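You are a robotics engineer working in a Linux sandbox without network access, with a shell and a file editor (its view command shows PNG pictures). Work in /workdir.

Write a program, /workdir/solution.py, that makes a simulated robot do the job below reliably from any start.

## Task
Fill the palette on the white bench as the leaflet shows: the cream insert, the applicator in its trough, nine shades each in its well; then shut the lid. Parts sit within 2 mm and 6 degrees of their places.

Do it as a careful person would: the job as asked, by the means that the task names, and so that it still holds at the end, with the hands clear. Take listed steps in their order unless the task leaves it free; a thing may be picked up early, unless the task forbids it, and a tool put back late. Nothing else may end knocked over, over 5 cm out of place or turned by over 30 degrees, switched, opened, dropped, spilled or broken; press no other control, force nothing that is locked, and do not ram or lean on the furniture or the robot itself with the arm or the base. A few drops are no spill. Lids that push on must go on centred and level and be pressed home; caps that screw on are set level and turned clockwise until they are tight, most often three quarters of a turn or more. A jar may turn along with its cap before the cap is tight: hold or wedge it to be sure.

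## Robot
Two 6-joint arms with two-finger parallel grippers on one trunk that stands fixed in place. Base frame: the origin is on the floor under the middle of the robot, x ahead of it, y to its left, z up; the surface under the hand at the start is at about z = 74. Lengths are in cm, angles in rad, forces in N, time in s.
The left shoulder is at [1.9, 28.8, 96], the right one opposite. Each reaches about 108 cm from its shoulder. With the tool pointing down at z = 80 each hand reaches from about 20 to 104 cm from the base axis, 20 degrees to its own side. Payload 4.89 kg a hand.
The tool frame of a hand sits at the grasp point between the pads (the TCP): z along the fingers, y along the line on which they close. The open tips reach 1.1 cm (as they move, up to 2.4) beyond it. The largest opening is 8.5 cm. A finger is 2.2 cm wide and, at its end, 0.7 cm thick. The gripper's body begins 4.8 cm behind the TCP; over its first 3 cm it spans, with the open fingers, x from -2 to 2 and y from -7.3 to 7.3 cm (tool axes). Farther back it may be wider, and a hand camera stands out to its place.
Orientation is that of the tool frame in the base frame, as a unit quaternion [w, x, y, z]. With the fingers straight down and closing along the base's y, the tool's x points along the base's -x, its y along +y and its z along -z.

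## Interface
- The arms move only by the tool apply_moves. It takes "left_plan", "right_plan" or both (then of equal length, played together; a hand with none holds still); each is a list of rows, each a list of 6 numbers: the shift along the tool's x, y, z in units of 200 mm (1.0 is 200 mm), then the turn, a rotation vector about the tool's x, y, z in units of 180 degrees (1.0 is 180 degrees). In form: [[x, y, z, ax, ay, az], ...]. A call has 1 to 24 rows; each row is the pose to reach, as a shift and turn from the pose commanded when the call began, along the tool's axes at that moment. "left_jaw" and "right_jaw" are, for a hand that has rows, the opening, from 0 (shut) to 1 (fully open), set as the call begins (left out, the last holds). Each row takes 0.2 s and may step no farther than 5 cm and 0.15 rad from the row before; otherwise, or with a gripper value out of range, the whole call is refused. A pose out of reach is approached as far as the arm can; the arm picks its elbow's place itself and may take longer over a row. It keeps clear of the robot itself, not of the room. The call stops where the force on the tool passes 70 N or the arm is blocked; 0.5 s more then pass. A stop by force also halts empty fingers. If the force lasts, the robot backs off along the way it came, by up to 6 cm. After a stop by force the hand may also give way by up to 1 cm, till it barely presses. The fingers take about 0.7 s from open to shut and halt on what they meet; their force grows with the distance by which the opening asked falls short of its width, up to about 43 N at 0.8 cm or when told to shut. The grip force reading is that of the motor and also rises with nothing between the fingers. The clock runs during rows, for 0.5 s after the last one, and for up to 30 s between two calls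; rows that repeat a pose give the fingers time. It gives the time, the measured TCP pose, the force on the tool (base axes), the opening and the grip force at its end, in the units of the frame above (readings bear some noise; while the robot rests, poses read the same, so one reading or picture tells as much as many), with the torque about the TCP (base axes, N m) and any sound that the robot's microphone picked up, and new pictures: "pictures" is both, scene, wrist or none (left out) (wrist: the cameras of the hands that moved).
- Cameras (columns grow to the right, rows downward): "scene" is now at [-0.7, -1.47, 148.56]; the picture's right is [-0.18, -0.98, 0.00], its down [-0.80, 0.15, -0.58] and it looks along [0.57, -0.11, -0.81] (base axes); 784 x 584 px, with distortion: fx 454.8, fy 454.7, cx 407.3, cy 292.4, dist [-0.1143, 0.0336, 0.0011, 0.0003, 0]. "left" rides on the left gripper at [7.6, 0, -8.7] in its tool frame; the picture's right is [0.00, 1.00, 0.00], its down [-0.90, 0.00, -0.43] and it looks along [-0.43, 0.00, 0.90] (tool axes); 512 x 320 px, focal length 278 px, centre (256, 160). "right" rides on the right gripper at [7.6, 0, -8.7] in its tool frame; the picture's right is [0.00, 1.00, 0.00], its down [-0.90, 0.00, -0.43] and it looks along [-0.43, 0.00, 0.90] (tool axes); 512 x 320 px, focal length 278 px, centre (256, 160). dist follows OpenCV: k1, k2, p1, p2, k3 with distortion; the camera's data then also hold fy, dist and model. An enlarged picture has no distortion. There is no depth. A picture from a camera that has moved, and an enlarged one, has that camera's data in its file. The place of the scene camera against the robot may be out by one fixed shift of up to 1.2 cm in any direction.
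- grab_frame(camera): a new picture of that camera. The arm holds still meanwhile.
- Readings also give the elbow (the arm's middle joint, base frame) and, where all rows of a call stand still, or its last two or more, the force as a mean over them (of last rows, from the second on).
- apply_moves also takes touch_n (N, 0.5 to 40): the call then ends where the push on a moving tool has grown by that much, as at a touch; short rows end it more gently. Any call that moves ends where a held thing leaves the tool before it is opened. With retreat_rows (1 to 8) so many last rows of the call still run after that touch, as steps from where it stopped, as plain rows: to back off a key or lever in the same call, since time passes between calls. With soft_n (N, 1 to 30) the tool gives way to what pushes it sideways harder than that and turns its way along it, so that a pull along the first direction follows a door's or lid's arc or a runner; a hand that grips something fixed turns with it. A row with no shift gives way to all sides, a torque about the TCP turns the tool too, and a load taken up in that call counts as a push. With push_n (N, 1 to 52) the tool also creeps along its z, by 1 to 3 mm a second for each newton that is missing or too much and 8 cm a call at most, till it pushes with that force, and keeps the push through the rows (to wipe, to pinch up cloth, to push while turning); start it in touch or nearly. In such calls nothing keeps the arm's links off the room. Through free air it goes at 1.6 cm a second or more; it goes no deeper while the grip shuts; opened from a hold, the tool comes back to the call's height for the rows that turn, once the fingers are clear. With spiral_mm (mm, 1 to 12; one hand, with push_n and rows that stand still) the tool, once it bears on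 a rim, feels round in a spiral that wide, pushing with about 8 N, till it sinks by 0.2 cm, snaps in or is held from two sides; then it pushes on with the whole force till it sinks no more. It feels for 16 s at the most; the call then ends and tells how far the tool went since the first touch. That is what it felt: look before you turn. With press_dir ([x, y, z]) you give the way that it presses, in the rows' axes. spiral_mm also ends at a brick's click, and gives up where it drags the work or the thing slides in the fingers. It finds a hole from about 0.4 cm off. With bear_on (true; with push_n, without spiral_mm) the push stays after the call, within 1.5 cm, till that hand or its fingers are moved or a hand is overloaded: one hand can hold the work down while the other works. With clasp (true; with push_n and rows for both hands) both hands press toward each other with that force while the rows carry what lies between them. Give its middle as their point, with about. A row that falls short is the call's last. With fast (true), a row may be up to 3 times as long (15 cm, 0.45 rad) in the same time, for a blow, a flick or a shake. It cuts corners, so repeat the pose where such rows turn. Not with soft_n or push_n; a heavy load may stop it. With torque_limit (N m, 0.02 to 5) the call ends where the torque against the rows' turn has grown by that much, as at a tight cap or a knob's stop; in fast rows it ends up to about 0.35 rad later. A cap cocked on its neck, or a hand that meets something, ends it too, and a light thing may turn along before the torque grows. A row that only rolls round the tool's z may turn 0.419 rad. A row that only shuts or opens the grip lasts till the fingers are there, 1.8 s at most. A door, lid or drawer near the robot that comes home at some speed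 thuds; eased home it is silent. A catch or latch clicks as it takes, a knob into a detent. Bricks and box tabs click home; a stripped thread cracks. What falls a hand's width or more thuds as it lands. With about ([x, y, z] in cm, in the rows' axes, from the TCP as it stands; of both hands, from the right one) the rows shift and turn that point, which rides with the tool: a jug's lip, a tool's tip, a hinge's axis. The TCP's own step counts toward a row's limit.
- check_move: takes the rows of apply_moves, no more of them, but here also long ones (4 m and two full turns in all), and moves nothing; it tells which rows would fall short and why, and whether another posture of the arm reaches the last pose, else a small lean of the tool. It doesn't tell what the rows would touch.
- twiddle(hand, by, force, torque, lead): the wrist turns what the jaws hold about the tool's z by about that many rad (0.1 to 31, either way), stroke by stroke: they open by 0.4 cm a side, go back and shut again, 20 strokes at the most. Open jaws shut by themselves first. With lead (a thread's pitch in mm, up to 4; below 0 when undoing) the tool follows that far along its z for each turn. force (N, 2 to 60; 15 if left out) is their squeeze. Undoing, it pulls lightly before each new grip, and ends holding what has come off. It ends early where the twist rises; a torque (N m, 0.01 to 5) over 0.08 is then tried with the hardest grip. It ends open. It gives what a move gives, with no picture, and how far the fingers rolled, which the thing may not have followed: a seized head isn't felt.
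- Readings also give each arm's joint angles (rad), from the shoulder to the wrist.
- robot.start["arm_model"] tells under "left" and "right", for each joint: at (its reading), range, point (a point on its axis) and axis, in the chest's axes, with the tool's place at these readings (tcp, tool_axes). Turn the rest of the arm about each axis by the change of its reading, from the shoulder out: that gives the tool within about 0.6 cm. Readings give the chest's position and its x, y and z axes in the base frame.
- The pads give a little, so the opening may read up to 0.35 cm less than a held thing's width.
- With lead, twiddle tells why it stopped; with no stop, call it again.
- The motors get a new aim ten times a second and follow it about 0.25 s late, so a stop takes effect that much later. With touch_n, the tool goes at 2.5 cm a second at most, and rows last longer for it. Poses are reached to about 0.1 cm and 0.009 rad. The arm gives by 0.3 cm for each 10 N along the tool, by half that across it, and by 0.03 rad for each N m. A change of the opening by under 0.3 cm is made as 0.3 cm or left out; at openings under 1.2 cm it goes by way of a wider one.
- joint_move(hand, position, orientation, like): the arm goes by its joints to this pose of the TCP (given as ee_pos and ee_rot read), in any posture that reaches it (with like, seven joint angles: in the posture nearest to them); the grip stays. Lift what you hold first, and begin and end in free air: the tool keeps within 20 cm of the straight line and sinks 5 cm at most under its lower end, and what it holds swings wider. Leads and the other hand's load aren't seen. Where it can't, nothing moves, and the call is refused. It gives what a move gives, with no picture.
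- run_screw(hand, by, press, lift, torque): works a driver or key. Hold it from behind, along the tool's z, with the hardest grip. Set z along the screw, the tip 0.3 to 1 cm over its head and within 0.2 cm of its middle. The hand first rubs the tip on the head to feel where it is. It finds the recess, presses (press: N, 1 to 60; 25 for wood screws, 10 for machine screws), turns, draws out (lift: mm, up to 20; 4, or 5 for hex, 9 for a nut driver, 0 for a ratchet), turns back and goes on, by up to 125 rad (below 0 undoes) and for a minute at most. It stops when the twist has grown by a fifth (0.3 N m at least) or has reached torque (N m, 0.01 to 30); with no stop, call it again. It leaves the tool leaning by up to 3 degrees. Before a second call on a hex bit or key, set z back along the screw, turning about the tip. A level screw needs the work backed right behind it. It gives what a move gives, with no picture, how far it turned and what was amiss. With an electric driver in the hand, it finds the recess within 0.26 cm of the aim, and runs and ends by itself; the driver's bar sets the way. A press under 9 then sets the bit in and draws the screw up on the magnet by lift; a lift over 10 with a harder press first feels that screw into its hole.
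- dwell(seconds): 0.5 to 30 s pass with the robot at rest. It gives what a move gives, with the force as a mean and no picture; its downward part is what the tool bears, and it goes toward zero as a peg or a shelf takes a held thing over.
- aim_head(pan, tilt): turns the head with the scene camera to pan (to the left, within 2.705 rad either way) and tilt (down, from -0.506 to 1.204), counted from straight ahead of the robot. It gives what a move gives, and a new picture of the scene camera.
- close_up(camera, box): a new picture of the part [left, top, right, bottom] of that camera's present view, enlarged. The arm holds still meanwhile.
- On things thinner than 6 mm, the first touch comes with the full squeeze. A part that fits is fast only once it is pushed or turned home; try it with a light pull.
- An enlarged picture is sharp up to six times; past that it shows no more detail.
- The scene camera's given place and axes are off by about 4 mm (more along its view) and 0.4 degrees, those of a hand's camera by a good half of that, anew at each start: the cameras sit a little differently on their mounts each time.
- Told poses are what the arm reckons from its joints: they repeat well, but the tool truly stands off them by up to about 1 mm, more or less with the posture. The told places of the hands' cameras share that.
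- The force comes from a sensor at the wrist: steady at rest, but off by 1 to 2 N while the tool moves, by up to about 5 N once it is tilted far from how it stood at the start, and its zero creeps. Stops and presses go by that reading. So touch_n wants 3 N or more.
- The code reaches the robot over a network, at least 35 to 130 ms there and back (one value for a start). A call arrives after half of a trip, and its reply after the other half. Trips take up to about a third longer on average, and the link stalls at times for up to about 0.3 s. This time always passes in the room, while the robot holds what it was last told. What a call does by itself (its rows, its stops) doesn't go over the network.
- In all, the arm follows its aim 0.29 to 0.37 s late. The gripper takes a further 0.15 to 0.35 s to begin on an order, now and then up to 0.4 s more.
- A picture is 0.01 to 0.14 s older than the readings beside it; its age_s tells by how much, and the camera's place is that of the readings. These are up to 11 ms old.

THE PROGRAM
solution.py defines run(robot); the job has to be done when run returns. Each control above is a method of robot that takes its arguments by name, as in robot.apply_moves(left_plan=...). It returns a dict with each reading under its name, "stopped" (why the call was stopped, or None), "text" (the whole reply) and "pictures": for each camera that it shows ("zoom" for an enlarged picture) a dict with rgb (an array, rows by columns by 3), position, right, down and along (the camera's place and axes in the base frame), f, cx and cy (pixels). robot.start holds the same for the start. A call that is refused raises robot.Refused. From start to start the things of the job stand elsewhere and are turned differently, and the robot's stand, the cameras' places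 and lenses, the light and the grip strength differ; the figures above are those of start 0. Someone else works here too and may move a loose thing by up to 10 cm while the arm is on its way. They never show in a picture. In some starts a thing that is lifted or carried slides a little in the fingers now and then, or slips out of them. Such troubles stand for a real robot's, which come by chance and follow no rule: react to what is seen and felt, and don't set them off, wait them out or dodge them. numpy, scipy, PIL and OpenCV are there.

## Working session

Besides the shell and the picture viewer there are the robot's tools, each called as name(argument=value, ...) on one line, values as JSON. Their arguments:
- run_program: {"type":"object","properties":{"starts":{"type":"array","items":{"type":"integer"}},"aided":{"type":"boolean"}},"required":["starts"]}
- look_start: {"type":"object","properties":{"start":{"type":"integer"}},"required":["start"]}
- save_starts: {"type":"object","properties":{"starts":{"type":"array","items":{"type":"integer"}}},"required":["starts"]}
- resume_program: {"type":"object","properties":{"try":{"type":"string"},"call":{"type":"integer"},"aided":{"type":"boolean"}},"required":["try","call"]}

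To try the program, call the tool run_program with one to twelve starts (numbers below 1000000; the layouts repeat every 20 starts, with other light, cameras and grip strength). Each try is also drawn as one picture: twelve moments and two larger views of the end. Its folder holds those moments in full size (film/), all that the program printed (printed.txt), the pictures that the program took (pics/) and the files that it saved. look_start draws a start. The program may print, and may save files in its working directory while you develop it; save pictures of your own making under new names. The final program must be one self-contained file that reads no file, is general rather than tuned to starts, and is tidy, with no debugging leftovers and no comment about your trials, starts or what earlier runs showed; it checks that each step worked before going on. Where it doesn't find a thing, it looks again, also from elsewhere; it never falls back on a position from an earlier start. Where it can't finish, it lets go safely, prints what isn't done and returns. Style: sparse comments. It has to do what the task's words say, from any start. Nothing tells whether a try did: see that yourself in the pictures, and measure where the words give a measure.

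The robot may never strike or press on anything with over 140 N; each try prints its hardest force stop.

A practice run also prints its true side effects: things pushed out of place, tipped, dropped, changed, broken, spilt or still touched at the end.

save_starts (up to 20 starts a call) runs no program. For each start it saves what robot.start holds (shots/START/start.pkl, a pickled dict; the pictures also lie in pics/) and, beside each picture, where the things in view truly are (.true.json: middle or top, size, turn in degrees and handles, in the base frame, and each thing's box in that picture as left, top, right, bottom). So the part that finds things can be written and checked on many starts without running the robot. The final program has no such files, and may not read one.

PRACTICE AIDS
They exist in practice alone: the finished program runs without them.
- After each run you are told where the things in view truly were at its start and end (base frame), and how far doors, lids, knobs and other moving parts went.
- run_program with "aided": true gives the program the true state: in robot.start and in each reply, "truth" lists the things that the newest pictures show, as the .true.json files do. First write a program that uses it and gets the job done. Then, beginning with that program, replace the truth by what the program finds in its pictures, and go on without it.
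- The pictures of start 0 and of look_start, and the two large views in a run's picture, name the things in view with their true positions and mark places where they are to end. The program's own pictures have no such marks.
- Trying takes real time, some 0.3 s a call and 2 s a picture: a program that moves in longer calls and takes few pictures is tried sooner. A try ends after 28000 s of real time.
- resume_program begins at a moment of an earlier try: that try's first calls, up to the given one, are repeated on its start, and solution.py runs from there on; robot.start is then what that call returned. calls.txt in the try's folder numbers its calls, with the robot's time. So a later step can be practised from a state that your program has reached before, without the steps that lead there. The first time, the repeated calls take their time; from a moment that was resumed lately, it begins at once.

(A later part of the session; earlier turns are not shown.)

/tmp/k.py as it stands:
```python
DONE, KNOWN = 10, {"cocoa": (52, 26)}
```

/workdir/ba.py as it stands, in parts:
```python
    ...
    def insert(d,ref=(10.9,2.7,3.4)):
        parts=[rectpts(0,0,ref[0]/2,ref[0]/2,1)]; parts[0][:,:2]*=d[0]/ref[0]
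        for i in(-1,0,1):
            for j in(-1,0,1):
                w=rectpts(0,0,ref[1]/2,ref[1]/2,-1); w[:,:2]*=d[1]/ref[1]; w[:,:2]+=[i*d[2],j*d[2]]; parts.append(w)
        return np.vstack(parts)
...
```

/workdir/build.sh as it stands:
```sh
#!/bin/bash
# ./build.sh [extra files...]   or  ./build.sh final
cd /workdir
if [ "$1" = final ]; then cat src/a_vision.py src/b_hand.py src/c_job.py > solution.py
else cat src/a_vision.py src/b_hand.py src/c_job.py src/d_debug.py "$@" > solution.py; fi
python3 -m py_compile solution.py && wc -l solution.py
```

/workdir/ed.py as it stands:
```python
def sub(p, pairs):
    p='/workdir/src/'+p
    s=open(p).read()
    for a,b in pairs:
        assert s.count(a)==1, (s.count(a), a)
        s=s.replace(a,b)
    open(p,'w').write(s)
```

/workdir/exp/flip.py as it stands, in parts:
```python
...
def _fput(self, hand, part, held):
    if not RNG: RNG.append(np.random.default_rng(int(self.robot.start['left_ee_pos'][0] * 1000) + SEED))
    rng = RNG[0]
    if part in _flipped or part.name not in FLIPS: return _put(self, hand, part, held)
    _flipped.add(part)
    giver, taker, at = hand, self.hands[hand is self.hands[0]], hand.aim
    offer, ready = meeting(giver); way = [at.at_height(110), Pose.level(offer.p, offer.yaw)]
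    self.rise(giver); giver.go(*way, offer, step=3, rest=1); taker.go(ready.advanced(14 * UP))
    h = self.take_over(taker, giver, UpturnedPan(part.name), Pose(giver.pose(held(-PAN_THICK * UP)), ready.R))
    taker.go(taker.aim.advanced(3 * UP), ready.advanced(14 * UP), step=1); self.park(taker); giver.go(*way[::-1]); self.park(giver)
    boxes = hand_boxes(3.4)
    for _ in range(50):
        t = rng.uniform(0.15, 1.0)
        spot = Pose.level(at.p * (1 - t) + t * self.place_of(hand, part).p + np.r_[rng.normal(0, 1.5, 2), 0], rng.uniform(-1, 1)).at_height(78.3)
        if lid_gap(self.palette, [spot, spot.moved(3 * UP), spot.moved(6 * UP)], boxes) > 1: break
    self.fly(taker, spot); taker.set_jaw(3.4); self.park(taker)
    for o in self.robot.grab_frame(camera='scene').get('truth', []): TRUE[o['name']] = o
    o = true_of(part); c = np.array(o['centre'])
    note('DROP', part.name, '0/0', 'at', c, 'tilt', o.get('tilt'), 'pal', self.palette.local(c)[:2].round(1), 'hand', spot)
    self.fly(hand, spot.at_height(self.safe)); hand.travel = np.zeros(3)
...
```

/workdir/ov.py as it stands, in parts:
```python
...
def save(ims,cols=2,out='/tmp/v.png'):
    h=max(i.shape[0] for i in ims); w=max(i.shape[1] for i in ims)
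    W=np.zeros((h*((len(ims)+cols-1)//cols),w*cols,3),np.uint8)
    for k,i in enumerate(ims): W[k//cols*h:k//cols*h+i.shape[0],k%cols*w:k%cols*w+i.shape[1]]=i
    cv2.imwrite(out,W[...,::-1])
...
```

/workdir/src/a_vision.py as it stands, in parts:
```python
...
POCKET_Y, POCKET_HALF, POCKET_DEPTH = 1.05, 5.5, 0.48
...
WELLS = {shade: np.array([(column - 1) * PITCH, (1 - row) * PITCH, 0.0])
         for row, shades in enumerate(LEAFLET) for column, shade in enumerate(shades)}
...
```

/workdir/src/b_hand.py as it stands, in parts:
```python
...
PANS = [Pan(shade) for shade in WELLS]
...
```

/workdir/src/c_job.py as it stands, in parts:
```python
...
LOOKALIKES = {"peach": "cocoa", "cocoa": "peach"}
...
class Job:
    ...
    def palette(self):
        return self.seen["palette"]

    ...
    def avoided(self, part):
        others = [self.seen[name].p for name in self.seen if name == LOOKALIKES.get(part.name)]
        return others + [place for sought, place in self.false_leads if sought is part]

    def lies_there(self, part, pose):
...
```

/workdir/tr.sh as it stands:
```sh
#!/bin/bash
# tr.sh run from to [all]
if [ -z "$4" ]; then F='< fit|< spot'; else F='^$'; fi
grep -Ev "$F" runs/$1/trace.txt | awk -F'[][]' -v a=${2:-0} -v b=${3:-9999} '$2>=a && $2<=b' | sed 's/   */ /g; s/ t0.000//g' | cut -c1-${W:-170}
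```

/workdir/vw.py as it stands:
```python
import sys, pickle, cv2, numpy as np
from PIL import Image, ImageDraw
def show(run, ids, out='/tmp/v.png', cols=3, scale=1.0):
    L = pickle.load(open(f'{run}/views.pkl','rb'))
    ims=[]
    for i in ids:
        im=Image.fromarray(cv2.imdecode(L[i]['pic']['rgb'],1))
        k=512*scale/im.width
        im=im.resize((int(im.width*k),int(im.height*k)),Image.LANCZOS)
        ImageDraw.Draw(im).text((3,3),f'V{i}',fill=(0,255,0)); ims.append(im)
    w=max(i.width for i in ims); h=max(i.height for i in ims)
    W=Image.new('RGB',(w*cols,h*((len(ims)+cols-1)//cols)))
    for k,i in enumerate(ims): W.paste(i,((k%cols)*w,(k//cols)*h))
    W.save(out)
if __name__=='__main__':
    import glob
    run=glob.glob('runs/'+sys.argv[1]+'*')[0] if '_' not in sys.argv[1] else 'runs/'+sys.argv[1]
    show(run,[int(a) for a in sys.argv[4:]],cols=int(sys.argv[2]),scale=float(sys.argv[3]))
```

resume_program(try="060_start113", call=497, aided=true)

```text
start 113: the program ran to its end; ended at 1120 s after 111 calls; force stops 0; side effects: none; picture: runs/064_start113/film.png
truly, at the start (base frame, cm): papaya palette middle [44.2, 3.3, 74.6], turned 17.0 degrees; nine well insert middle [56.4, -23.6, 75.4], turned -77.0 degrees; square ivory matte pan middle [39.4, 37.9, 75.5], turned -78.0 degrees; round peach metallic pan middle [47.3, -25.7, 75.5], turned -77.0 degrees; square lemon shimmer pan middle [39.9, -20.4, 75.5], turned -77.0 degrees; square pink metallic pan middle [48.1, 25.9, 75.5], turned -78.0 degrees; round coral red matte pan middle [40.8, 31.3, 75.5], turned -78.0 degrees; square marigold satin pan middle [42.9, -33.7, 75.5], turned -77.0 degrees; square lilac matte pan middle [45.3, 39.2, 75.5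], turned -78.0 degrees; round berry glitter pan middle [45.7, -19.1, 75.5], turned -77.0 degrees; round cocoa satin pan middle [42.2, 24.6, 75.5], turned -78.0 degrees; sponge applicator middle [56.1, 34.5, 75.6], turned -168.0 degrees; square lagoon matte pan middle [48.8, -32.3, 75.5], turned -77.0 degrees; right eyeshadow tray middle [50.8, -24.9, 74.6], turned -77.0 degrees; round cobalt metallic pan middle [41.4, -27.0, 75.5], turned -77.0 degrees; left eyeshadow tray middle [50.2, 33.3, 74.8], turned -78.0 degrees
truly, at the end (base frame, cm): papaya palette middle [44.3, 3.2, 74.6], turned 16.0 degrees; nine well insert middle [44.0, 4.2, 74.9], turned 16.0 degrees; square ivory matte pan middle [39.7, 6.5, 74.9], turned 16.0 degrees; round peach metallic pan middle [43.0, 7.4, 74.9], turned -56.0 degrees; square lemon shimmer pan middle [46.3, 8.5, 74.9], turned 16.0 degrees; square pink metallic pan middle [40.7, 3.4, 74.9], turned 17.0 degrees; round coral red matte pan middle [43.9, 4.2, 74.9], turned -60.0 degrees; square marigold satin pan middle [47.2, 5.1, 74.9], turned -73.0 degrees; square lilac matte pan middle [41.6, 0.0, 74.9], turned -73.0 degrees; round berry glitter pan middle [45.0, 1.0, 74.9], turned -58.0 degrees; round cocoa satin pan middle [48.2, 2.0, 74.9], turned -39.0 degrees; sponge applicator middle [45.8, -2.3, 74.7], turned -74.0 degrees; square lagoon matte pan middle [48.8, -32.3, 75.5], turned -77.0 degrees; square fern shimmer pan middle [46.7, 32.7, 75.5], turned -78.0 degrees; left eyeshadow tray middle [50.2, 33.4, 74.8], turned -78.0 degrees; round cobalt metallic pan middle [41.4, -27.0, 75.5], turned -77.0 degrees
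truly, parts that move: papaya palette lid turns from 0 (shut) to 140 (open) degrees: 140 at the start, -0 to 140 on the way, -0 at the end
```

```bash
cd /workdir && cp -r src src_v9a && sed -i 's/h = self.take_over(taker, giver, UpturnedPan(part.name), Pose/bk = UpturnedPan(part.name); bk.powder = lambda *a: 1\n    h = self.take_over(taker, giver, bk, Pose/' exp/flip.py && printf "SEED, FLIPS, STOP = 2, ('ivory', 'lemon', 'pink', 'coral', 'marigold', 'lilac', 'cocoa', 'peach', 'berry'), 'none'\n" > /tmp/k.py && ./build.sh exp/flip.py /tmp/k.py
```

```text
1754 solution.py
```

run_program(starts=[140,144,146,148,151,155], aided=true)

```text
start 140: the program ran to its end; ended at 3167 s after 1514 calls; force stops 0; side effects: none; picture: runs/065_start140/film.png
truly, at the start (base frame, cm): papaya palette middle [48.0, -8.3, 74.6], turned -127.0 degrees; nine well insert middle [59.9, -35.1, 75.4], turned -90.0 degrees; square ivory matte pan middle [42.1, 27.3, 75.5], turned -85.0 degrees; round peach metallic pan middle [50.5, -35.1, 75.5], turned -90.0 degrees; square lemon shimmer pan middle [44.5, -28.3, 75.5], turned -90.0 degrees; square pink metallic pan middle [49.2, 14.3, 75.5], turned -85.0 degrees; round coral red matte pan middle [42.7, 20.6, 75.5], turned -85.0 degrees; square marigold satin pan middle [44.4, -41.9, 75.5], turned -90.0 degrees; square lilac matte pan middle [48.1, 27.8, 75.5], turned -85.0 degrees; round berry glitter pan middle [50.5, -28.3, 75.5], turned -90.0 degrees; round cocoa satin pan middle [43.2, 13.8, 75.5], turned -85.0 degrees; sponge applicator middle [58.3, 21.8, 75.6], turned -175.0 degrees; papaya palette lid middle [58.4, -16.0, 79.7], turned to 140.0 degrees (shut 0.0, open 140.0); square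 lagoon matte pan middle [50.4, -41.9, 75.5], turned -90.0 degrees; square fern shimmer pan middle [48.6, 21.0, 75.5], turned -85.0 degrees; right eyeshadow tray middle [54.1, -35.1, 74.6], turned -90.0 degrees
truly, at the end (base frame, cm): papaya palette middle [47.4, -8.4, 74.6], turned -127.0 degrees; nine well insert middle [48.2, -9.0, 74.9], turned -37.0 degrees; square ivory matte pan middle [52.9, -8.3, 74.9], turned -37.0 degrees; round peach metallic pan middle [50.9, -11.2, 74.9], turned -163.0 degrees; square lemon shimmer pan middle [48.8, -13.8, 74.9], turned -38.0 degrees; square pink metallic pan middle [50.2, -6.4, 74.9], turned 143.0 degrees; round coral red matte pan middle [48.2, -9.1, 74.9], turned 152.0 degrees; square marigold satin pan middle [46.2, -11.7, 74.9], turned -37.0 degrees; square lilac matte pan middle [47.6, -4.2, 74.9], turned 142.0 degrees; round berry glitter pan middle [45.5, -7.0, 74.9], turned 154.0 degrees; round cocoa satin pan middle [43.4, -9.7, 74.9], turned 142.0 degrees; sponge applicator middle [42.8, -4.9, 74.7], turned -37.0 degrees; square lagoon matte pan middle [50.5, -42.0, 75.5], turned -90.0 degrees; right eyeshadow tray middle [54.1, -35.2, 74.6], turned -90.0 degrees; round cobalt metallic pan middle [44.5, -35.2, 75.5], turned -90.0 degrees
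truly, parts that move: papaya palette lid turns from 0 (shut) to 140 (open) degrees: 140 at the start, -0 to 140 on the way, -0 at the end

start 144: the program ran to its end; ended at 3846 s after 1835 calls; force stops 0; side effects: none; picture: runs/065_start144/film.png
truly, at the start (base frame, cm): papaya palette middle [47.7, -8.7, 74.6], turned -90.0 degrees; nine well insert middle [62.4, -33.0, 75.4], turned -81.0 degrees; square ivory matte pan middle [43.3, 24.1, 75.5], turned -79.0 degrees; round peach metallic pan middle [53.1, -34.5, 75.5], turned -81.0 degrees; square lemon shimmer pan middle [46.1, -28.8, 75.5], turned -81.0 degrees; square pink metallic pan middle [51.8, 12.0, 75.5], turned -79.0 degrees; round coral red matte pan middle [44.6, 17.5, 75.5], turned -79.0 degrees; square marigold satin pan middle [48.3, -42.2, 75.5], turned -81.0 degrees; square lilac matte pan middle [49.2, 25.3, 75.5], turned -79.0 degrees; round berry glitter pan middle [52.0, -27.8, 75.5], turned -81.0 degrees; round cocoa satin pan middle [45.9, 10.8, 75.5], turned -79.0 degrees; sponge applicator middle [60.0, 20.5, 75.6], turned -169.0 degrees; square lagoon matte pan middle [54.3, -41.2, 75.5], turned -81.0 degrees; round cobalt metallic pan middle [47.2, -35.5, 75.5], turned -81.0 degrees; right eyeshadow tray middle [56.7, -33.9, 74.6], turned -81.0 degrees; papaya palette lid middle [60.6, -8.8, 79.7], turned to 140.0 degrees (shut 0.0, open 140.0)
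truly, at the end (base frame, cm): papaya palette middle [43.1, -15.0, 74.6], turned -53.0 degrees; nine well insert middle [43.9, -14.3, 74.9], turned -53.0 degrees; square ivory matte pan middle [44.6, -9.6, 74.9], turned -143.0 degrees; round peach metallic pan middle [46.6, -12.3, 74.9], turned -88.0 degrees; square lemon shimmer pan middle [48.6, -14.9, 74.9], turned -53.0 degrees; square pink metallic pan middle [41.9, -11.6, 74.9], turned -143.0 degrees; round coral red matte pan middle [44.0, -14.3, 74.9], turned -179.0 degrees; square marigold satin pan middle [46.1, -17.0, 74.9], turned 37.0 degrees; square lilac matte pan middle [39.2, -13.7, 74.9], turned 128.0 degrees; round berry glitter pan middle [41.2, -16.4, 74.9], turned -155.0 degrees; round cocoa satin pan middle [43.3, -19.1, 74.9], turned -108.0 degrees; sponge applicator middle [38.9, -18.5, 74.7], turned -140.0 degrees; square lagoon matte pan middle [55.4, -42.5, 75.5], turned -78.0 degrees; round cobalt metallic pan middle [48.1, -37.0, 75.5], turned -78.0 degrees; right eyeshadow tray middle [57.4, -35.1, 74.6], turned -78.0 degrees
truly, parts that move: papaya palette lid turns from 0 (shut) to 140 (open) degrees: 140 at the start, 140 to 140 on the way, 140 at the end
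Stopped: the cocoa can't be picked up. Not done: cocoa, lid.

start 146: the program ran to its end; ended at 3068 s after 1430 calls; force stops 0; side effects: none; picture: runs/065_start146/film.png
truly, at the start (base frame, cm): papaya palette middle [50.5, -3.1, 74.6], turned -86.0 degrees; nine well insert middle [54.8, -32.5, 75.4], turned -85.0 degrees; square ivory matte pan middle [39.5, 29.2, 75.5], turned -89.0 degrees; round peach metallic pan middle [45.4, -33.3, 75.5], turned -85.0 degrees; square lemon shimmer pan middle [38.8, -27.1, 75.5], turned -85.0 degrees; square pink metallic pan middle [45.7, 15.7, 75.5], turned -89.0 degrees; round coral red matte pan middle [39.6, 22.4, 75.5], turned -89.0 degrees; square marigold satin pan middle [40.0, -40.6, 75.5], turned -85.0 degrees; square lilac matte pan middle [45.5, 29.3, 75.5], turned -89.0 degrees; round berry glitter pan middle [44.8, -26.6, 75.5], turned -85.0 degrees; round cocoa satin pan middle [39.7, 15.6, 75.5], turned -89.0 degrees; sponge applicator middle [55.3, 22.6, 75.6], turned -179.0 degrees; papaya palette lid middle [63.4, -2.2, 79.7], turned to 140.0 degrees (shut 0.0, open 140.0); left eyeshadow tray middle [49.2, 22.5, 74.8], turned -89.0 degrees; square fern shimmer pan middle [45.6, 22.5, 75.5], turned -89.0 degrees; right eyeshadow tray middle [49.0, -33.0, 74.6], turned -85.0 degrees
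truly, at the end (base frame, cm): papaya palette middle [50.5, -3.2, 74.6], turned -86.0 degrees; nine well insert middle [51.6, -3.2, 74.9], turned 4.0 degrees; square ivory matte pan middle [54.7, 0.4, 74.9], turned 3.0 degrees; round peach metallic pan middle [55.0, -2.9, 74.9], turned -103.0 degrees; square lemon shimmer pan middle [55.2, -6.4, 74.9], turned -86.0 degrees; square pink metallic pan middle [51.4, 0.2, 74.9], turned 94.0 degrees; round coral red matte pan middle [51.6, -3.2, 74.9], turned -86.0 degrees; square marigold satin pan middle [51.7, -6.7, 74.9], turned -176.0 degrees; square lilac matte pan middle [48.0, 0.0, 74.9], turned -86.0 degrees; round berry glitter pan middle [48.2, -3.4, 74.9], turned 41.0 degrees; round cocoa satin pan middle [48.4, -6.8, 74.9], turned 4.0 degrees; sponge applicator middle [44.8, -3.6, 74.7], turned -176.0 degrees; square lagoon matte pan middle [46.1, -40.3, 75.5], turned -86.0 degrees; right eyeshadow tray middle [49.2, -33.2, 74.6], turned -86.0 degrees; round cobalt metallic pan middle [39.7, -33.9, 75.5], turned -86.0 degrees
truly, parts that move: papaya palette lid turns from 0 (shut) to 140 (open) degrees: 140 at the start, -0 to 140 on the way, -0 at the end

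start 148: the program ran to its end; ended at 2506 s after 1236 calls; force stops 0; side effects: none; picture: runs/065_start148/film.png
truly, at the start (base frame, cm): papaya palette middle [67.5, 3.2, 74.6], turned -116.0 degrees; nine well insert middle [73.6, -25.1, 75.4], turned -90.0 degrees; square ivory matte pan middle [55.1, 38.5, 75.5], turned -96.0 degrees; round peach metallic pan middle [64.2, -25.1, 75.5], turned -90.0 degrees; square lemon shimmer pan middle [58.2, -18.4, 75.5], turned -90.0 degrees; square pink metallic pan middle [59.7, 24.3, 75.5], turned -96.0 degrees; round coral red matte pan middle [54.4, 31.7, 75.5], turned -96.0 degrees; square marigold satin pan middle [58.2, -32.0, 75.5], turned -90.0 degrees; square lilac matte pan middle [61.1, 37.8, 75.5], turned -96.0 degrees; round berry glitter pan middle [64.2, -18.3, 75.5], turned -90.0 degrees; round cocoa satin pan middle [53.7, 24.9, 75.5], turned -96.0 degrees; sponge applicator middle [70.0, 30.1, 75.6], turned 174.0 degrees; square fern shimmer pan middle [60.4, 31.1, 75.5], turned -96.0 degrees; left eyeshadow tray middle [64.0, 30.7, 74.8], turned -96.0 degrees; round cobalt metallic pan middle [58.2, -25.2, 75.5], turned -90.0 degrees; papaya palette lid middle [79.2, -2.4, 79.7], turned to 140.0 degrees (shut 0.0, open 140.0)
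truly, at the end (base frame, cm): papaya palette middle [67.7, 3.5, 74.6], turned -116.0 degrees; nine well insert middle [68.6, 3.1, 74.9], turned -26.0 degrees; square ivory matte pan middle [73.2, 4.6, 74.9], turned -116.0 degrees; round peach metallic pan middle [71.6, 1.6, 74.9], turned -98.0 degrees; square lemon shimmer pan middle [70.1, -1.5, 74.9], turned -116.0 degrees; square pink metallic pan middle [70.1, 6.0, 74.9], turned -26.0 degrees; round coral red matte pan middle [68.6, 3.1, 74.9], turned 2.0 degrees; square marigold satin pan middle [67.2, 0.1, 74.9], turned -26.0 degrees; square lilac matte pan middle [67.1, 7.5, 74.9], turned -116.0 degrees; round berry glitter pan middle [63.5, -18.7, 75.7], turned -63.0 degrees; round cocoa satin pan middle [53.7, 24.9, 75.5], turned -96.0 degrees; sponge applicator middle [62.5, 6.0, 74.7], turned 154.0 degrees; square fern shimmer pan middle [60.1, 31.3, 75.5], turned -95.0 degrees; square lagoon matte pan middle [64.3, -31.7, 75.5], turned -90.0 degrees; left eyeshadow tray middle [64.0, 30.7, 74.8], turned -96.0 degrees; round cobalt metallic pan middle [58.3, -24.9, 75.5], turned -90.0 degrees
truly, parts that move: papaya palette lid turns from 0 (shut) to 140 (open) degrees: 140 at the start, 140 to 140 on the way, 140 at the end
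Stopped: the berry is nowhere to be seen. Not done: berry, cocoa, lid.

start 151: the program ran to its end; ended at 866 s after 466 calls; force stops 0; side effects: none; picture: runs/065_start151/film.png
truly, at the start (base frame, cm): papaya palette middle [67.8, -15.3, 74.6], turned 143.0 degrees; nine well insert middle [67.4, -42.2, 75.4], turned -91.0 degrees; square ivory matte pan middle [53.5, 26.1, 75.5], turned -98.0 degrees; round peach metallic pan middle [58.0, -42.0, 75.5], turned -91.0 degrees; square lemon shimmer pan middle [52.2, -35.0, 75.5], turned -91.0 degrees; square pink metallic pan middle [57.6, 11.8, 75.5], turned -98.0 degrees; round coral red matte pan middle [52.6, 19.4, 75.5], turned -98.0 degrees; square marigold satin pan middle [51.9, -48.6, 75.5], turned -91.0 degrees; square lilac matte pan middle [59.4, 25.3, 75.5], turned -98.0 degrees; round berry glitter pan middle [58.2, -35.2, 75.5], turned -91.0 degrees; round cocoa satin pan middle [51.7, 12.6, 75.5], turned -98.0 degrees; sponge applicator middle [68.1, 17.3, 75.6], turned 172.0 degrees; round cobalt metallic pan middle [52.0, -41.8, 75.5], turned -91.0 degrees; papaya palette lid middle [60.0, -25.6, 79.7], turned to 140.0 degrees (shut 0.0, open 140.0); square fern shimmer pan middle [58.5, 18.6, 75.5], turned -98.0 degrees; left eyeshadow tray middle [62.1, 18.1, 74.8], turned -98.0 degrees
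truly, at the end (base frame, cm): papaya palette middle [67.8, -15.2, 74.6], turned 144.0 degrees; nine well insert middle [67.2, -16.1, 74.9], turned 144.0 degrees; square ivory matte pan middle [68.0, -20.9, 74.9], turned -127.0 degrees; round peach metallic pan middle [65.9, -23.9, 76.1], turned 31.0 degrees; square lemon shimmer pan middle [52.2, -35.0, 75.5], turned -91.0 degrees; square pink metallic pan middle [58.0, 11.7, 75.5], turned -97.0 degrees; round coral red matte pan middle [52.9, 19.2, 75.5], turned -97.0 degrees; square marigold satin pan middle [51.9, -48.6, 75.5], turned -91.0 degrees; square lilac matte pan middle [59.7, 25.2, 75.5], turned -97.0 degrees; round berry glitter pan middle [58.2, -35.2, 75.5], turned -91.0 degrees; round cocoa satin pan middle [52.1, 12.4, 75.5], turned -97.0 degrees; sponge applicator middle [71.2, -10.6, 74.7], turned 54.0 degrees; round cobalt metallic pan middle [52.0, -41.8, 75.5], turned -91.0 degrees; square lagoon matte pan middle [57.9, -48.7, 75.5], turned -91.0 degrees; papaya palette lid middle [60.1, -25.6, 79.7], turned to 140.0 degrees (shut 0.0, open 140.0); right eyeshadow tray middle [61.6, -42.0, 74.6], turned -91.0 degrees
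truly, parts that move: papaya palette lid turns from 0 (shut) to 140 (open) degrees: 140 at the start, 140 to 140 on the way, 140 at the end
Stopped: the peach is nowhere to be seen. Not done: peach, lemon, pink, coral, marigold, lilac, berry, cocoa, lid.

start 155: the program ran to its end; ended at 649 s after 373 calls; force stops 0; side effects: none; picture: runs/065_start155/film.png
truly, at the start (base frame, cm): papaya palette middle [56.7, -2.5, 74.6], turned -62.0 degrees; nine well insert middle [68.0, -32.5, 75.4], turned -92.0 degrees; square ivory matte pan middle [52.7, 35.0, 75.5], turned -91.0 degrees; round peach metallic pan middle [58.6, -32.2, 75.5], turned -92.0 degrees; square lemon shimmer pan middle [52.8, -25.3, 75.5], turned -92.0 degrees; square pink metallic pan middle [58.3, 21.3, 75.5], turned -91.0 degrees; round coral red matte pan middle [52.5, 28.2, 75.5], turned -91.0 degrees; square marigold satin pan middle [52.5, -38.9, 75.5], turned -92.0 degrees; square lilac matte pan middle [58.7, 34.9, 75.5], turned -91.0 degrees; round berry glitter pan middle [58.8, -25.5, 75.5], turned -92.0 degrees; round cocoa satin pan middle [52.3, 21.4, 75.5], turned -91.0 degrees; sponge applicator middle [68.2, 27.8, 75.6], turned 179.0 degrees; papaya palette lid middle [68.1, 3.5, 79.7], turned to 140.0 degrees (shut 0.0, open 140.0); round cobalt metallic pan middle [52.6, -32.1, 75.5], turned -92.0 degrees; right eyeshadow tray middle [62.2, -32.3, 74.6], turned -92.0 degrees; square lagoon matte pan middle [58.5, -39.0, 75.5], turned -92.0 degrees
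truly, at the end (base frame, cm): papaya palette middle [56.7, -2.5, 74.6], turned -62.0 degrees; nine well insert middle [57.6, -2.0, 74.9], turned -153.0 degrees; square ivory matte pan middle [40.1, 4.8, 75.3], turned -6.0 degrees; round peach metallic pan middle [58.6, -32.2, 75.5], turned -92.0 degrees; square lemon shimmer pan middle [52.8, -25.3, 75.5], turned -92.0 degrees; square pink metallic pan middle [58.3, 21.3, 75.5], turned -91.0 degrees; round coral red matte pan middle [52.5, 28.2, 75.5], turned -91.0 degrees; square marigold satin pan middle [52.5, -38.9, 75.5], turned -92.0 degrees; square lilac matte pan middle [58.7, 34.9, 75.5], turned -91.0 degrees; round berry glitter pan middle [58.8, -25.5, 75.5], turned -92.0 degrees; round cocoa satin pan middle [52.3, 21.4, 75.5], turned -91.0 degrees; sponge applicator middle [51.5, -5.0, 74.7], turned 28.0 degrees; square lagoon matte pan middle [58.5, -39.0, 75.5], turned -92.0 degrees; round cobalt metallic pan middle [52.6, -32.1, 75.5], turned -92.0 degrees; square fern shimmer pan middle [58.5, 28.1, 75.5], turned -91.0 degrees; right eyeshadow tray middle [62.2, -32.3, 74.6], turned -92.0 degrees
truly, parts that move: papaya palette lid turns from 0 (shut) to 140 (open) degrees: 140 at the start, 140 to 140 on the way, 140 at the end
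Stopped: the ivory is nowhere to be seen. Not done: ivory, peach, lemon, pink, coral, marigold, lilac, berry, cocoa, lid.
```

```bash
cd /workdir && ls runs | tail -8 && python3 sm.py 065 | sed 's/OVER:[-+?]*//g' | cut -c1-900
```

```text
063_start109
064_start113
065_start140
065_start144
065_start146
065_start148
065_start151
065_start155
065_start140 l inse:g+ appl:g+ ivor:ggh<z74.9 t153 -7.1,2.9 @157>ATG!G!ggh+  peac:ggh<z74.6 t180 15.7,18. @311>ATggh+  lemo:ggh<z74.2 t180 9.5,5.8 @451>ATpggh+  pink:ggh<z74.2 t180 -10.7,-8.7 @594>ATggh+  cora:ggh<z74.6 t180 -13.2,-14.4 @726>ATggh+  mari:ggh<z74.6 t180 20.9,13.9 @870>ATggh+  lila:ggh<z74.6 t180 -26.6,-19. @1012>ATggh+  berr:ggh<z75.3 t176 -0.,-0.4 @1156>?ATG!G!ggh+ R++++-++-+-++  coco:ggh<z75.4 t180 3.4,-5.4 @1376>?ATggh+  LID:{heard: click@1500}+
      END inse 0.05 appl 0.04 ivor 0.12 peac 0.13 lemo 0.11 pink 0.12 cora 0.08 mari 0.05 lila 0.08 berr 0.03 coco 0.08 pal [47.4, -8.4] -127.0
065_start144 l inse:g[LOST@41]g+  appl:g+ ivor:ggh<z74.6 t180 -24.,-1.9 @182>ATggh+  peac:ggh<z75.2 t150 20.4,6.3 @323>ATg[LOST@364]AASWlllATpggh+  lemo:ggh<z74.6 t180 14.1,0.8 @580>ATg[LOST@621]AlDG!Dpg+  pink:ggh<z74.6 t180 -12.5,5. @776>ATggh+  cora:ggh<z75.2 t180 0.9,-0.5 @930>?ATggh[LOST@993]AASlpg+  mari:ggh<z75.2 t180 3.4,0.6 @1135>?ATggh-P+  lila:ggh<z74.6 t180 -22.2,10.4 @1290>ATggh[LOST@1350]g+  berr:ggh<z74.2 t180 7.5,0.9 @1458>ATpggh+  coco:ggh<z75.3 t180 -1.8,-1.5 @1606>AlG!G!G!G!DG!G!G!G!G!G!pG!G!G!D
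      END inse 0.08 appl 0.39 ivor 0.01 peac 0.06 lemo 0.17 pink 0.05 cora 0.09 mari 0.14 lila 0.02 berr 0.03 coco 0.04 pal [43.1, -15.0] -53.0
065_start146 l inse:g+ appl:g+ ivor:ggh<z75.3 t175 -5.3,2.5 @149>?ATggh+  peac:ggh<z75.2 t180 2.5,3.8 @299>?ATggh+  lemo:ggh<z75.3 t175 5.3,-1.1 @442>ATggh+  pink:ggh<z74.2 t180 -10.1,-4.2 @584>ATggh+  cora:ggh<z75.3 t180 -2.2,0.5 @733>?ATggh+  mari:ggh<z75.2 t150 25.2,-6.7 @861>ATggh+  lila:ggh<z75. t153 -7.,-4.2 @995>ATG!G!ggh+  berr:ggh<z74.6 t180 19.,-6.8 @1147>ATggh+  coco:ggh<z74.6 t180 -16.3,-4.8 @1296>ATggh+  LID:{heard: click@1416}+
      END inse 0.09 appl 0.04 ivor 0.10 peac 0.06 lemo 0.12 pink 0.11 cora 0.09 mari 0.20 lila 0.09 berr 0.06 coco 0.04 pal [50.5, -3.2] -86.0
065_start148 l inse:g+ appl:g+ ivor:ggho{heard: thud@163}<z74.6 t180 -21.9,-21.8 @165>AlTggh+  peac:ggh<z74.6 t180 16.7,8.3 @300>ATggh+  lemo:ggh<z75.3 t176 4.7,3.7 @436>?ATggh+  pink:ggh<z75.3 t173 -4.5,-2.2 @573>ATggh+  cora:ggh<z74.6 t180 -9.6,-15.8 @716>ATggh+  mari:ggh<z74.6 t180 22.5,3.4 @851>ATG!G!ggh+  lila:ggh<z74.6 t180 -16.4,-10.3 @1017>ATggh+  berr:AASWW
      END inse 0.07 appl 0.04 ivor 0.01 peac 0.11 lemo 0.11 pink 0.10 cora 0.07 mari 0.13 lila 0.09 berr 23.32 z+0.8 coco 25.63 z+0.6 pal [67.7, 3.5] -116.0
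065_start151 l inse:g-g+  appl:g+ ivor:ggh<z74.6 t180 20.1,-12.8 @199>ATggh+  peac:ggho<z76.1 t140 -3.7,8.1 @341>AASlWWl
      END inse 0.05 appl 0.06 ivor 0.12 peac 5.15 z+1.2 lemo 20.88 z+0.6 pink 32.05 z+0.6 cora 38.03 z+0.6 mari 36.75 z+0.6 lila 42.30 z+0.6 berr 24.50 z+0.6 coco 27.70 z+0.6 pal [67.8, -15.2] 144.0
065_start155 l inse:g+ appl:g+ ivor:ggh<z75.3 t175 -4.2,3.3 @161>?AlloooTgg[LOST@238]hAASWllolW
      END inse 0.03 appl 0.18 ivor 19.11 z+0.4 peac 31.82 z+0.6 lemo 23.78 z+0.6 pink 20.42 z+0.6 cora 30.65 z+0.6 mari 34.53 z+0.6 lila 35.92 z+0.6 berr 22.31 z+0.6 coco 28.27 z+0.6 pal [56.7, -2.5] -62.0
```

```bash
cd /workdir && W=135 ./tr.sh 065_start144 1600 1700 | grep -E "> (track|look_ar|lies_th|locate|turn|make)|< (grip|locate|lies|look_ar)|DROP|jaw" | head -28; echo; W=135 ./tr.sh 065_start148 1110 1240 all | grep -E "> (fill|track|search|sweep)|< (locate|measure berry)" | head; echo; W=135 ./tr.sh 065_start151 341 400 all | grep -E "DROP|> (track|search|sweep)|< (locate|measure peach)" | head;  W=135 ./tr.sh 065_start155 225 380 all | grep -E "!!|> (track|search|sweep|lies|take)|< (locate|measure ivory|lies)" | head -20
```

```text
[1602] jaw 3.40 -> 3.47 0.10 lift 0.00 <41.66 -5.20 78.26 y38.8 t0.004>
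[1606] DROP cocoa 0/0 at [41.7 -5.2 75.3] tilt 180 pal [-1.8 -1.5] hand <41.64 -5.20 78.30 y38.6>
[1609] jaw 3.40 -> 3.47 0.10 lift 0.10 <41.56 -5.16 89.27 y38.6 t0.006>
[1610] > locate right cocoa -0.11 True
[1616] < locate -> ()
[1616] > track_down right cocoa [41.534 -5.097 75.17 ]
[1616] > look_around right cocoa [41.534 -5.097 75.17 ]
[1618] > lies_there cocoa <47.93 -6.40 75.00 y0.0>
[1622] < lies_there -> True
[1622] < look_around -> True
[1622] > locate right cocoa 0.00 True
[1628] < locate -> (V461 V462 V463)
[1633] < grip right cocoa <47.83 -6.36 75.11 y0.2 t0.012> <47.81 -6.32 77.10 y15.2> True -> None
[1633] > locate right cocoa 0.00 True
[1641] < locate -> (V465 V466 V467)
[1646] < grip right cocoa <47.78 -6.36 75.11 y-0.1 t0.011> <47.31 -6.19 77.10 y-15.1> True -> None
[1646] > locate right cocoa -0.00 True
[1654] < locate -> (V469 V470 V471)
[1659] < grip right cocoa <47.56 -6.16 75.11 y-0.6 t0.011> <47.07 -6.24 77.10 y14.4> True -> None
[1659] > locate right cocoa -0.01 True
[1667] < locate -> (V473 V474 V475)
[1672] < grip right cocoa <49.52 -5.56 75.12 y-0.1 t0.009> <49.03 -5.64 77.11 y14.9> False -> None
[1672] > locate right cocoa -0.00 True
[1680] < locate -> (V477 V478 V479)
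[1680] > make_room right <function Job.pick.<locals>.<lambda> at 0x7f0e8bfbfec0> 0
[1692] > locate left cocoa 0.00 True
[1698] < locate -> (V482 V483 V484)

[1126] > fill berry False
[1134] < measure berry (V290 V291 V292) (<63.87 -18.60 74.49 y0.0 t0.550> <63.64 -18.60 75.09 y0.0 t0.550> <63.41 -18.60 75.69 y0.0 t0.
[1134] < locate -> ()
[1134] > track_down right berry [ 64.5 -19.1 75.4]
[1149] < measure berry (V297 V298 V299) () -> (None 0.00)
[1149] < locate -> ()
[1158] > search berry
[1163] > sweep berry
[1193] > sweep berry

[341] DROP peach 0/0 at [ 65.9 -23.9 76.1] tilt 140 pal [-3.7 8.1] hand <63.78 -40.49 78.30 y43.4>
[350] < measure peach (V93 V94 V95) () -> (None 0.00)
[350] < locate -> ()
[350] > track_down right peach [ 63.855 -40.428 75.19 ]
[365] < measure peach (V100 V101 V102) () -> (None 0.00)
[365] < locate -> ()
[374] > search peach
[385] > sweep peach
[238] !! stopped in row 1 (right hand): the held thing left the tool; the commanded pose is now the measured one heard: thud
[251] < measure ivory (V71 V72 V73) (<55.38 0.85 74.50 y30.0> <55.45 0.52 75.10 y30.0> <55.52 0.20 75.70 y30.0>) -> (<55.53 -0.06 75.56
[251] < locate -> ()
[251] > track_down right ivory [58.663 -1.831 75.198]
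[266] < measure ivory (V78 V79 V80) () -> (None 0.00)
[266] < locate -> ()
[275] > search ivory
[280] > sweep ivory
[305] > lies_there ivory <55.40 0.80 75.00 y22.5>
[312] < lies_there -> False
[312] > lies_there ivory <86.40 6.30 75.00 y7.5>
[313] !! left hand out of reach, approached as far as the arm can: row 8 (row 8: joint 3 at its end (1 is at the shoulder); short by 4.
[318] < lies_there -> False
[318] > lies_there ivory <55.10 -16.20 75.00 y82.5>
[325] < lies_there -> False
[330] > sweep ivory
```

```bash
cd /workdir && W=900 ./tr.sh 065_start148 1134 1134 all | grep -E "< fit" | sed 's/.*-> //' | tr '\n' ' ' | cut -c1-900; echo; W=900 ./tr.sh 065_start155 251 251 all | grep -E "< fit" | sed 's/.*-> //' | tr '\n' ' ' | cut -c1-400; python3 - <<'EOF'
import sys; sys.path.insert(0,'/workdir')
from vw import show
show('runs/065_start148',[290,291,292,293],'/tmp/a.png',4,0.65)
show('runs/065_start155',[68,69,70,74],'/tmp/b.png',4,0.65)
show('runs/065_start151',[96,97,98,99],'/tmp/c.png',4,0.65)
from PIL import Image
ims=[Image.open(f'/tmp/{k}.png') for k in 'abc']
W=Image.new('RGB',(ims[0].width,sum(i.height for i in ims))); y=0
for i in ims: W.paste(i,(0,y)); y+=i.height
W.save('/tmp/v.png')
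EOF
```

```text
(<64.00 -18.55 74.25 y3.7 t0.649> 0.48) (<63.75 -18.65 74.77 y2.0 t0.604> 0.40) (<63.32 -18.68 75.63 y0.7 t0.585> 0.40) 

(<55.18 0.64 74.81 y29.5 t0.364> 0.58) (<55.18 0.65 74.85 y26.9 t0.350> 0.58) (<55.53 -0.06 75.56 y32.2 t0.286> 0.60) 
```

View /tmp/v.png

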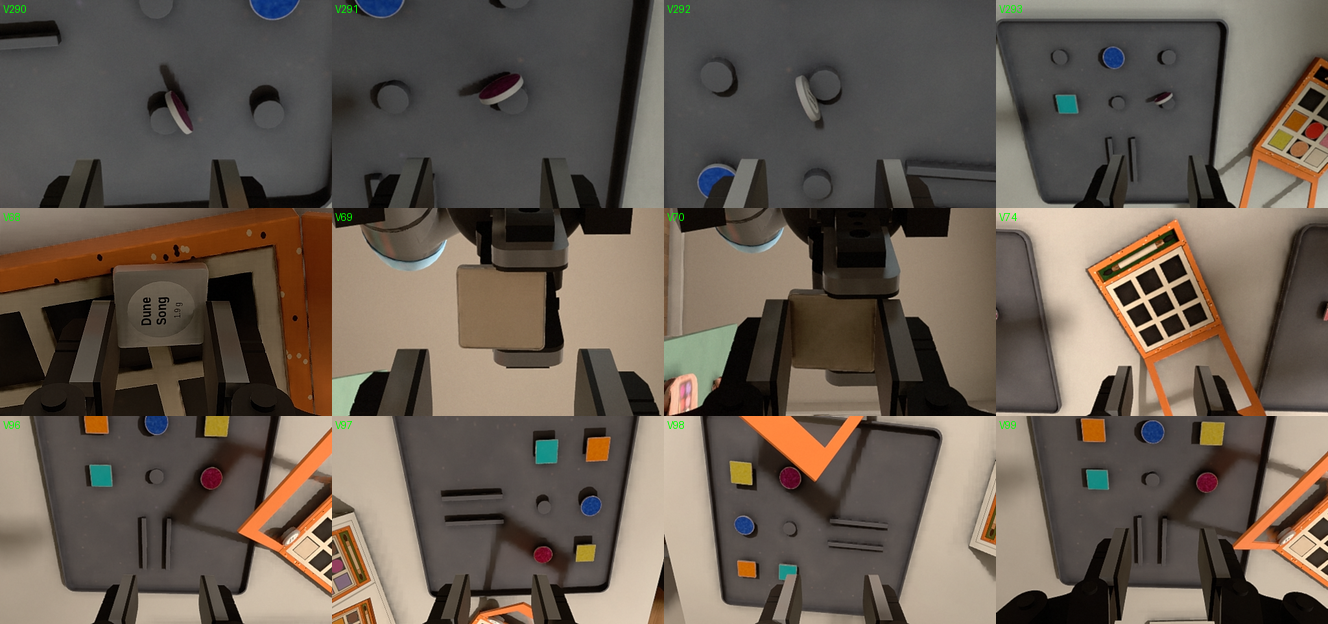

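```bash
cd /workdir && cat > /tmp/e.py <<'EOF'
import sys; sys.path.insert(0,'/workdir')
from ed import sub
sub('c_job.py', [
('''        others = [self.seen[name].p for name in self.seen if name == LOOKALIKES.get(part.name)]
        return others + [place for sought, place in self.false_leads if sought is part]
''','''        others = [self.palette(WELLS[pan.name] + [0, POCKET_Y, 0]) if pan in self.placed else self.seen[pan.name].p
                  for pan in PANS if pan.name == LOOKALIKES.get(part.name) and pan.name in self.seen]
        return others + [place for sought, place in self.false_leads if sought is part]
'''),
])
EOF
python3 /tmp/e.py && ./build.sh && W=150 ./tr.sh 065_start155 215 240 | grep -E "jaw|grip|!!|take_over|in_hand" | cut -c1-170
```

```text
1723 solution.py
[218] jaw 2.20 -> 2.59 20.80 lift 0.70 <57.75 2.04 77.43 y-73.7>
[219] < in_hand left V68 ivory <-0.82 0.01 -1.99 y0.0 t0.102> (0.07 0.06 0.01 0.00 0.01 0.02) -> <-0.83 0.01 -1.99 y0.0 t0.103>
[219] < grip left ivory <57.53 2.83 75.44 y16.3 t0.102> <57.77 1.97 77.43 y-73.7> True -> <-0.83 0.01 -1.99 y0.0 t0.103>
[224] > take_over right left ivory <53.21 -2.06 109.18 y31.5 t1.571>
[236] jaw 2.20 -> 2.59 20.50 lift 0.30 <54.21 -3.80 109.15 y31.1 t1.578>
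[237] < in_hand right V70 ivory <0.00 -0.06 -1.90 y-0.0 t0.002> (0.07 0.06 0.01 0.00 0.01 0.02) -> <-0.02 -0.10 -1.90 y-1.7 t0.007>
[237] < grip right ivory <53.22 -2.18 109.04 y31.0 t1.577> <54.18 -3.75 109.09 y31.0 t1.577> True -> <-0.02 -0.10 -1.90 y-1.7 t0.007>
[238] !! stopped in row 1 (right hand): the held thing left the tool; the commanded pose is now the measured one heard: thud
[238] jaw 3.40 -> 3.40 0.00 lift -2.40 <52.00 -0.10 109.97 y-58.2 t1.571>
[238] < take_over -> <-0.02 -0.10 -1.90 y-1.7 t0.007>
```

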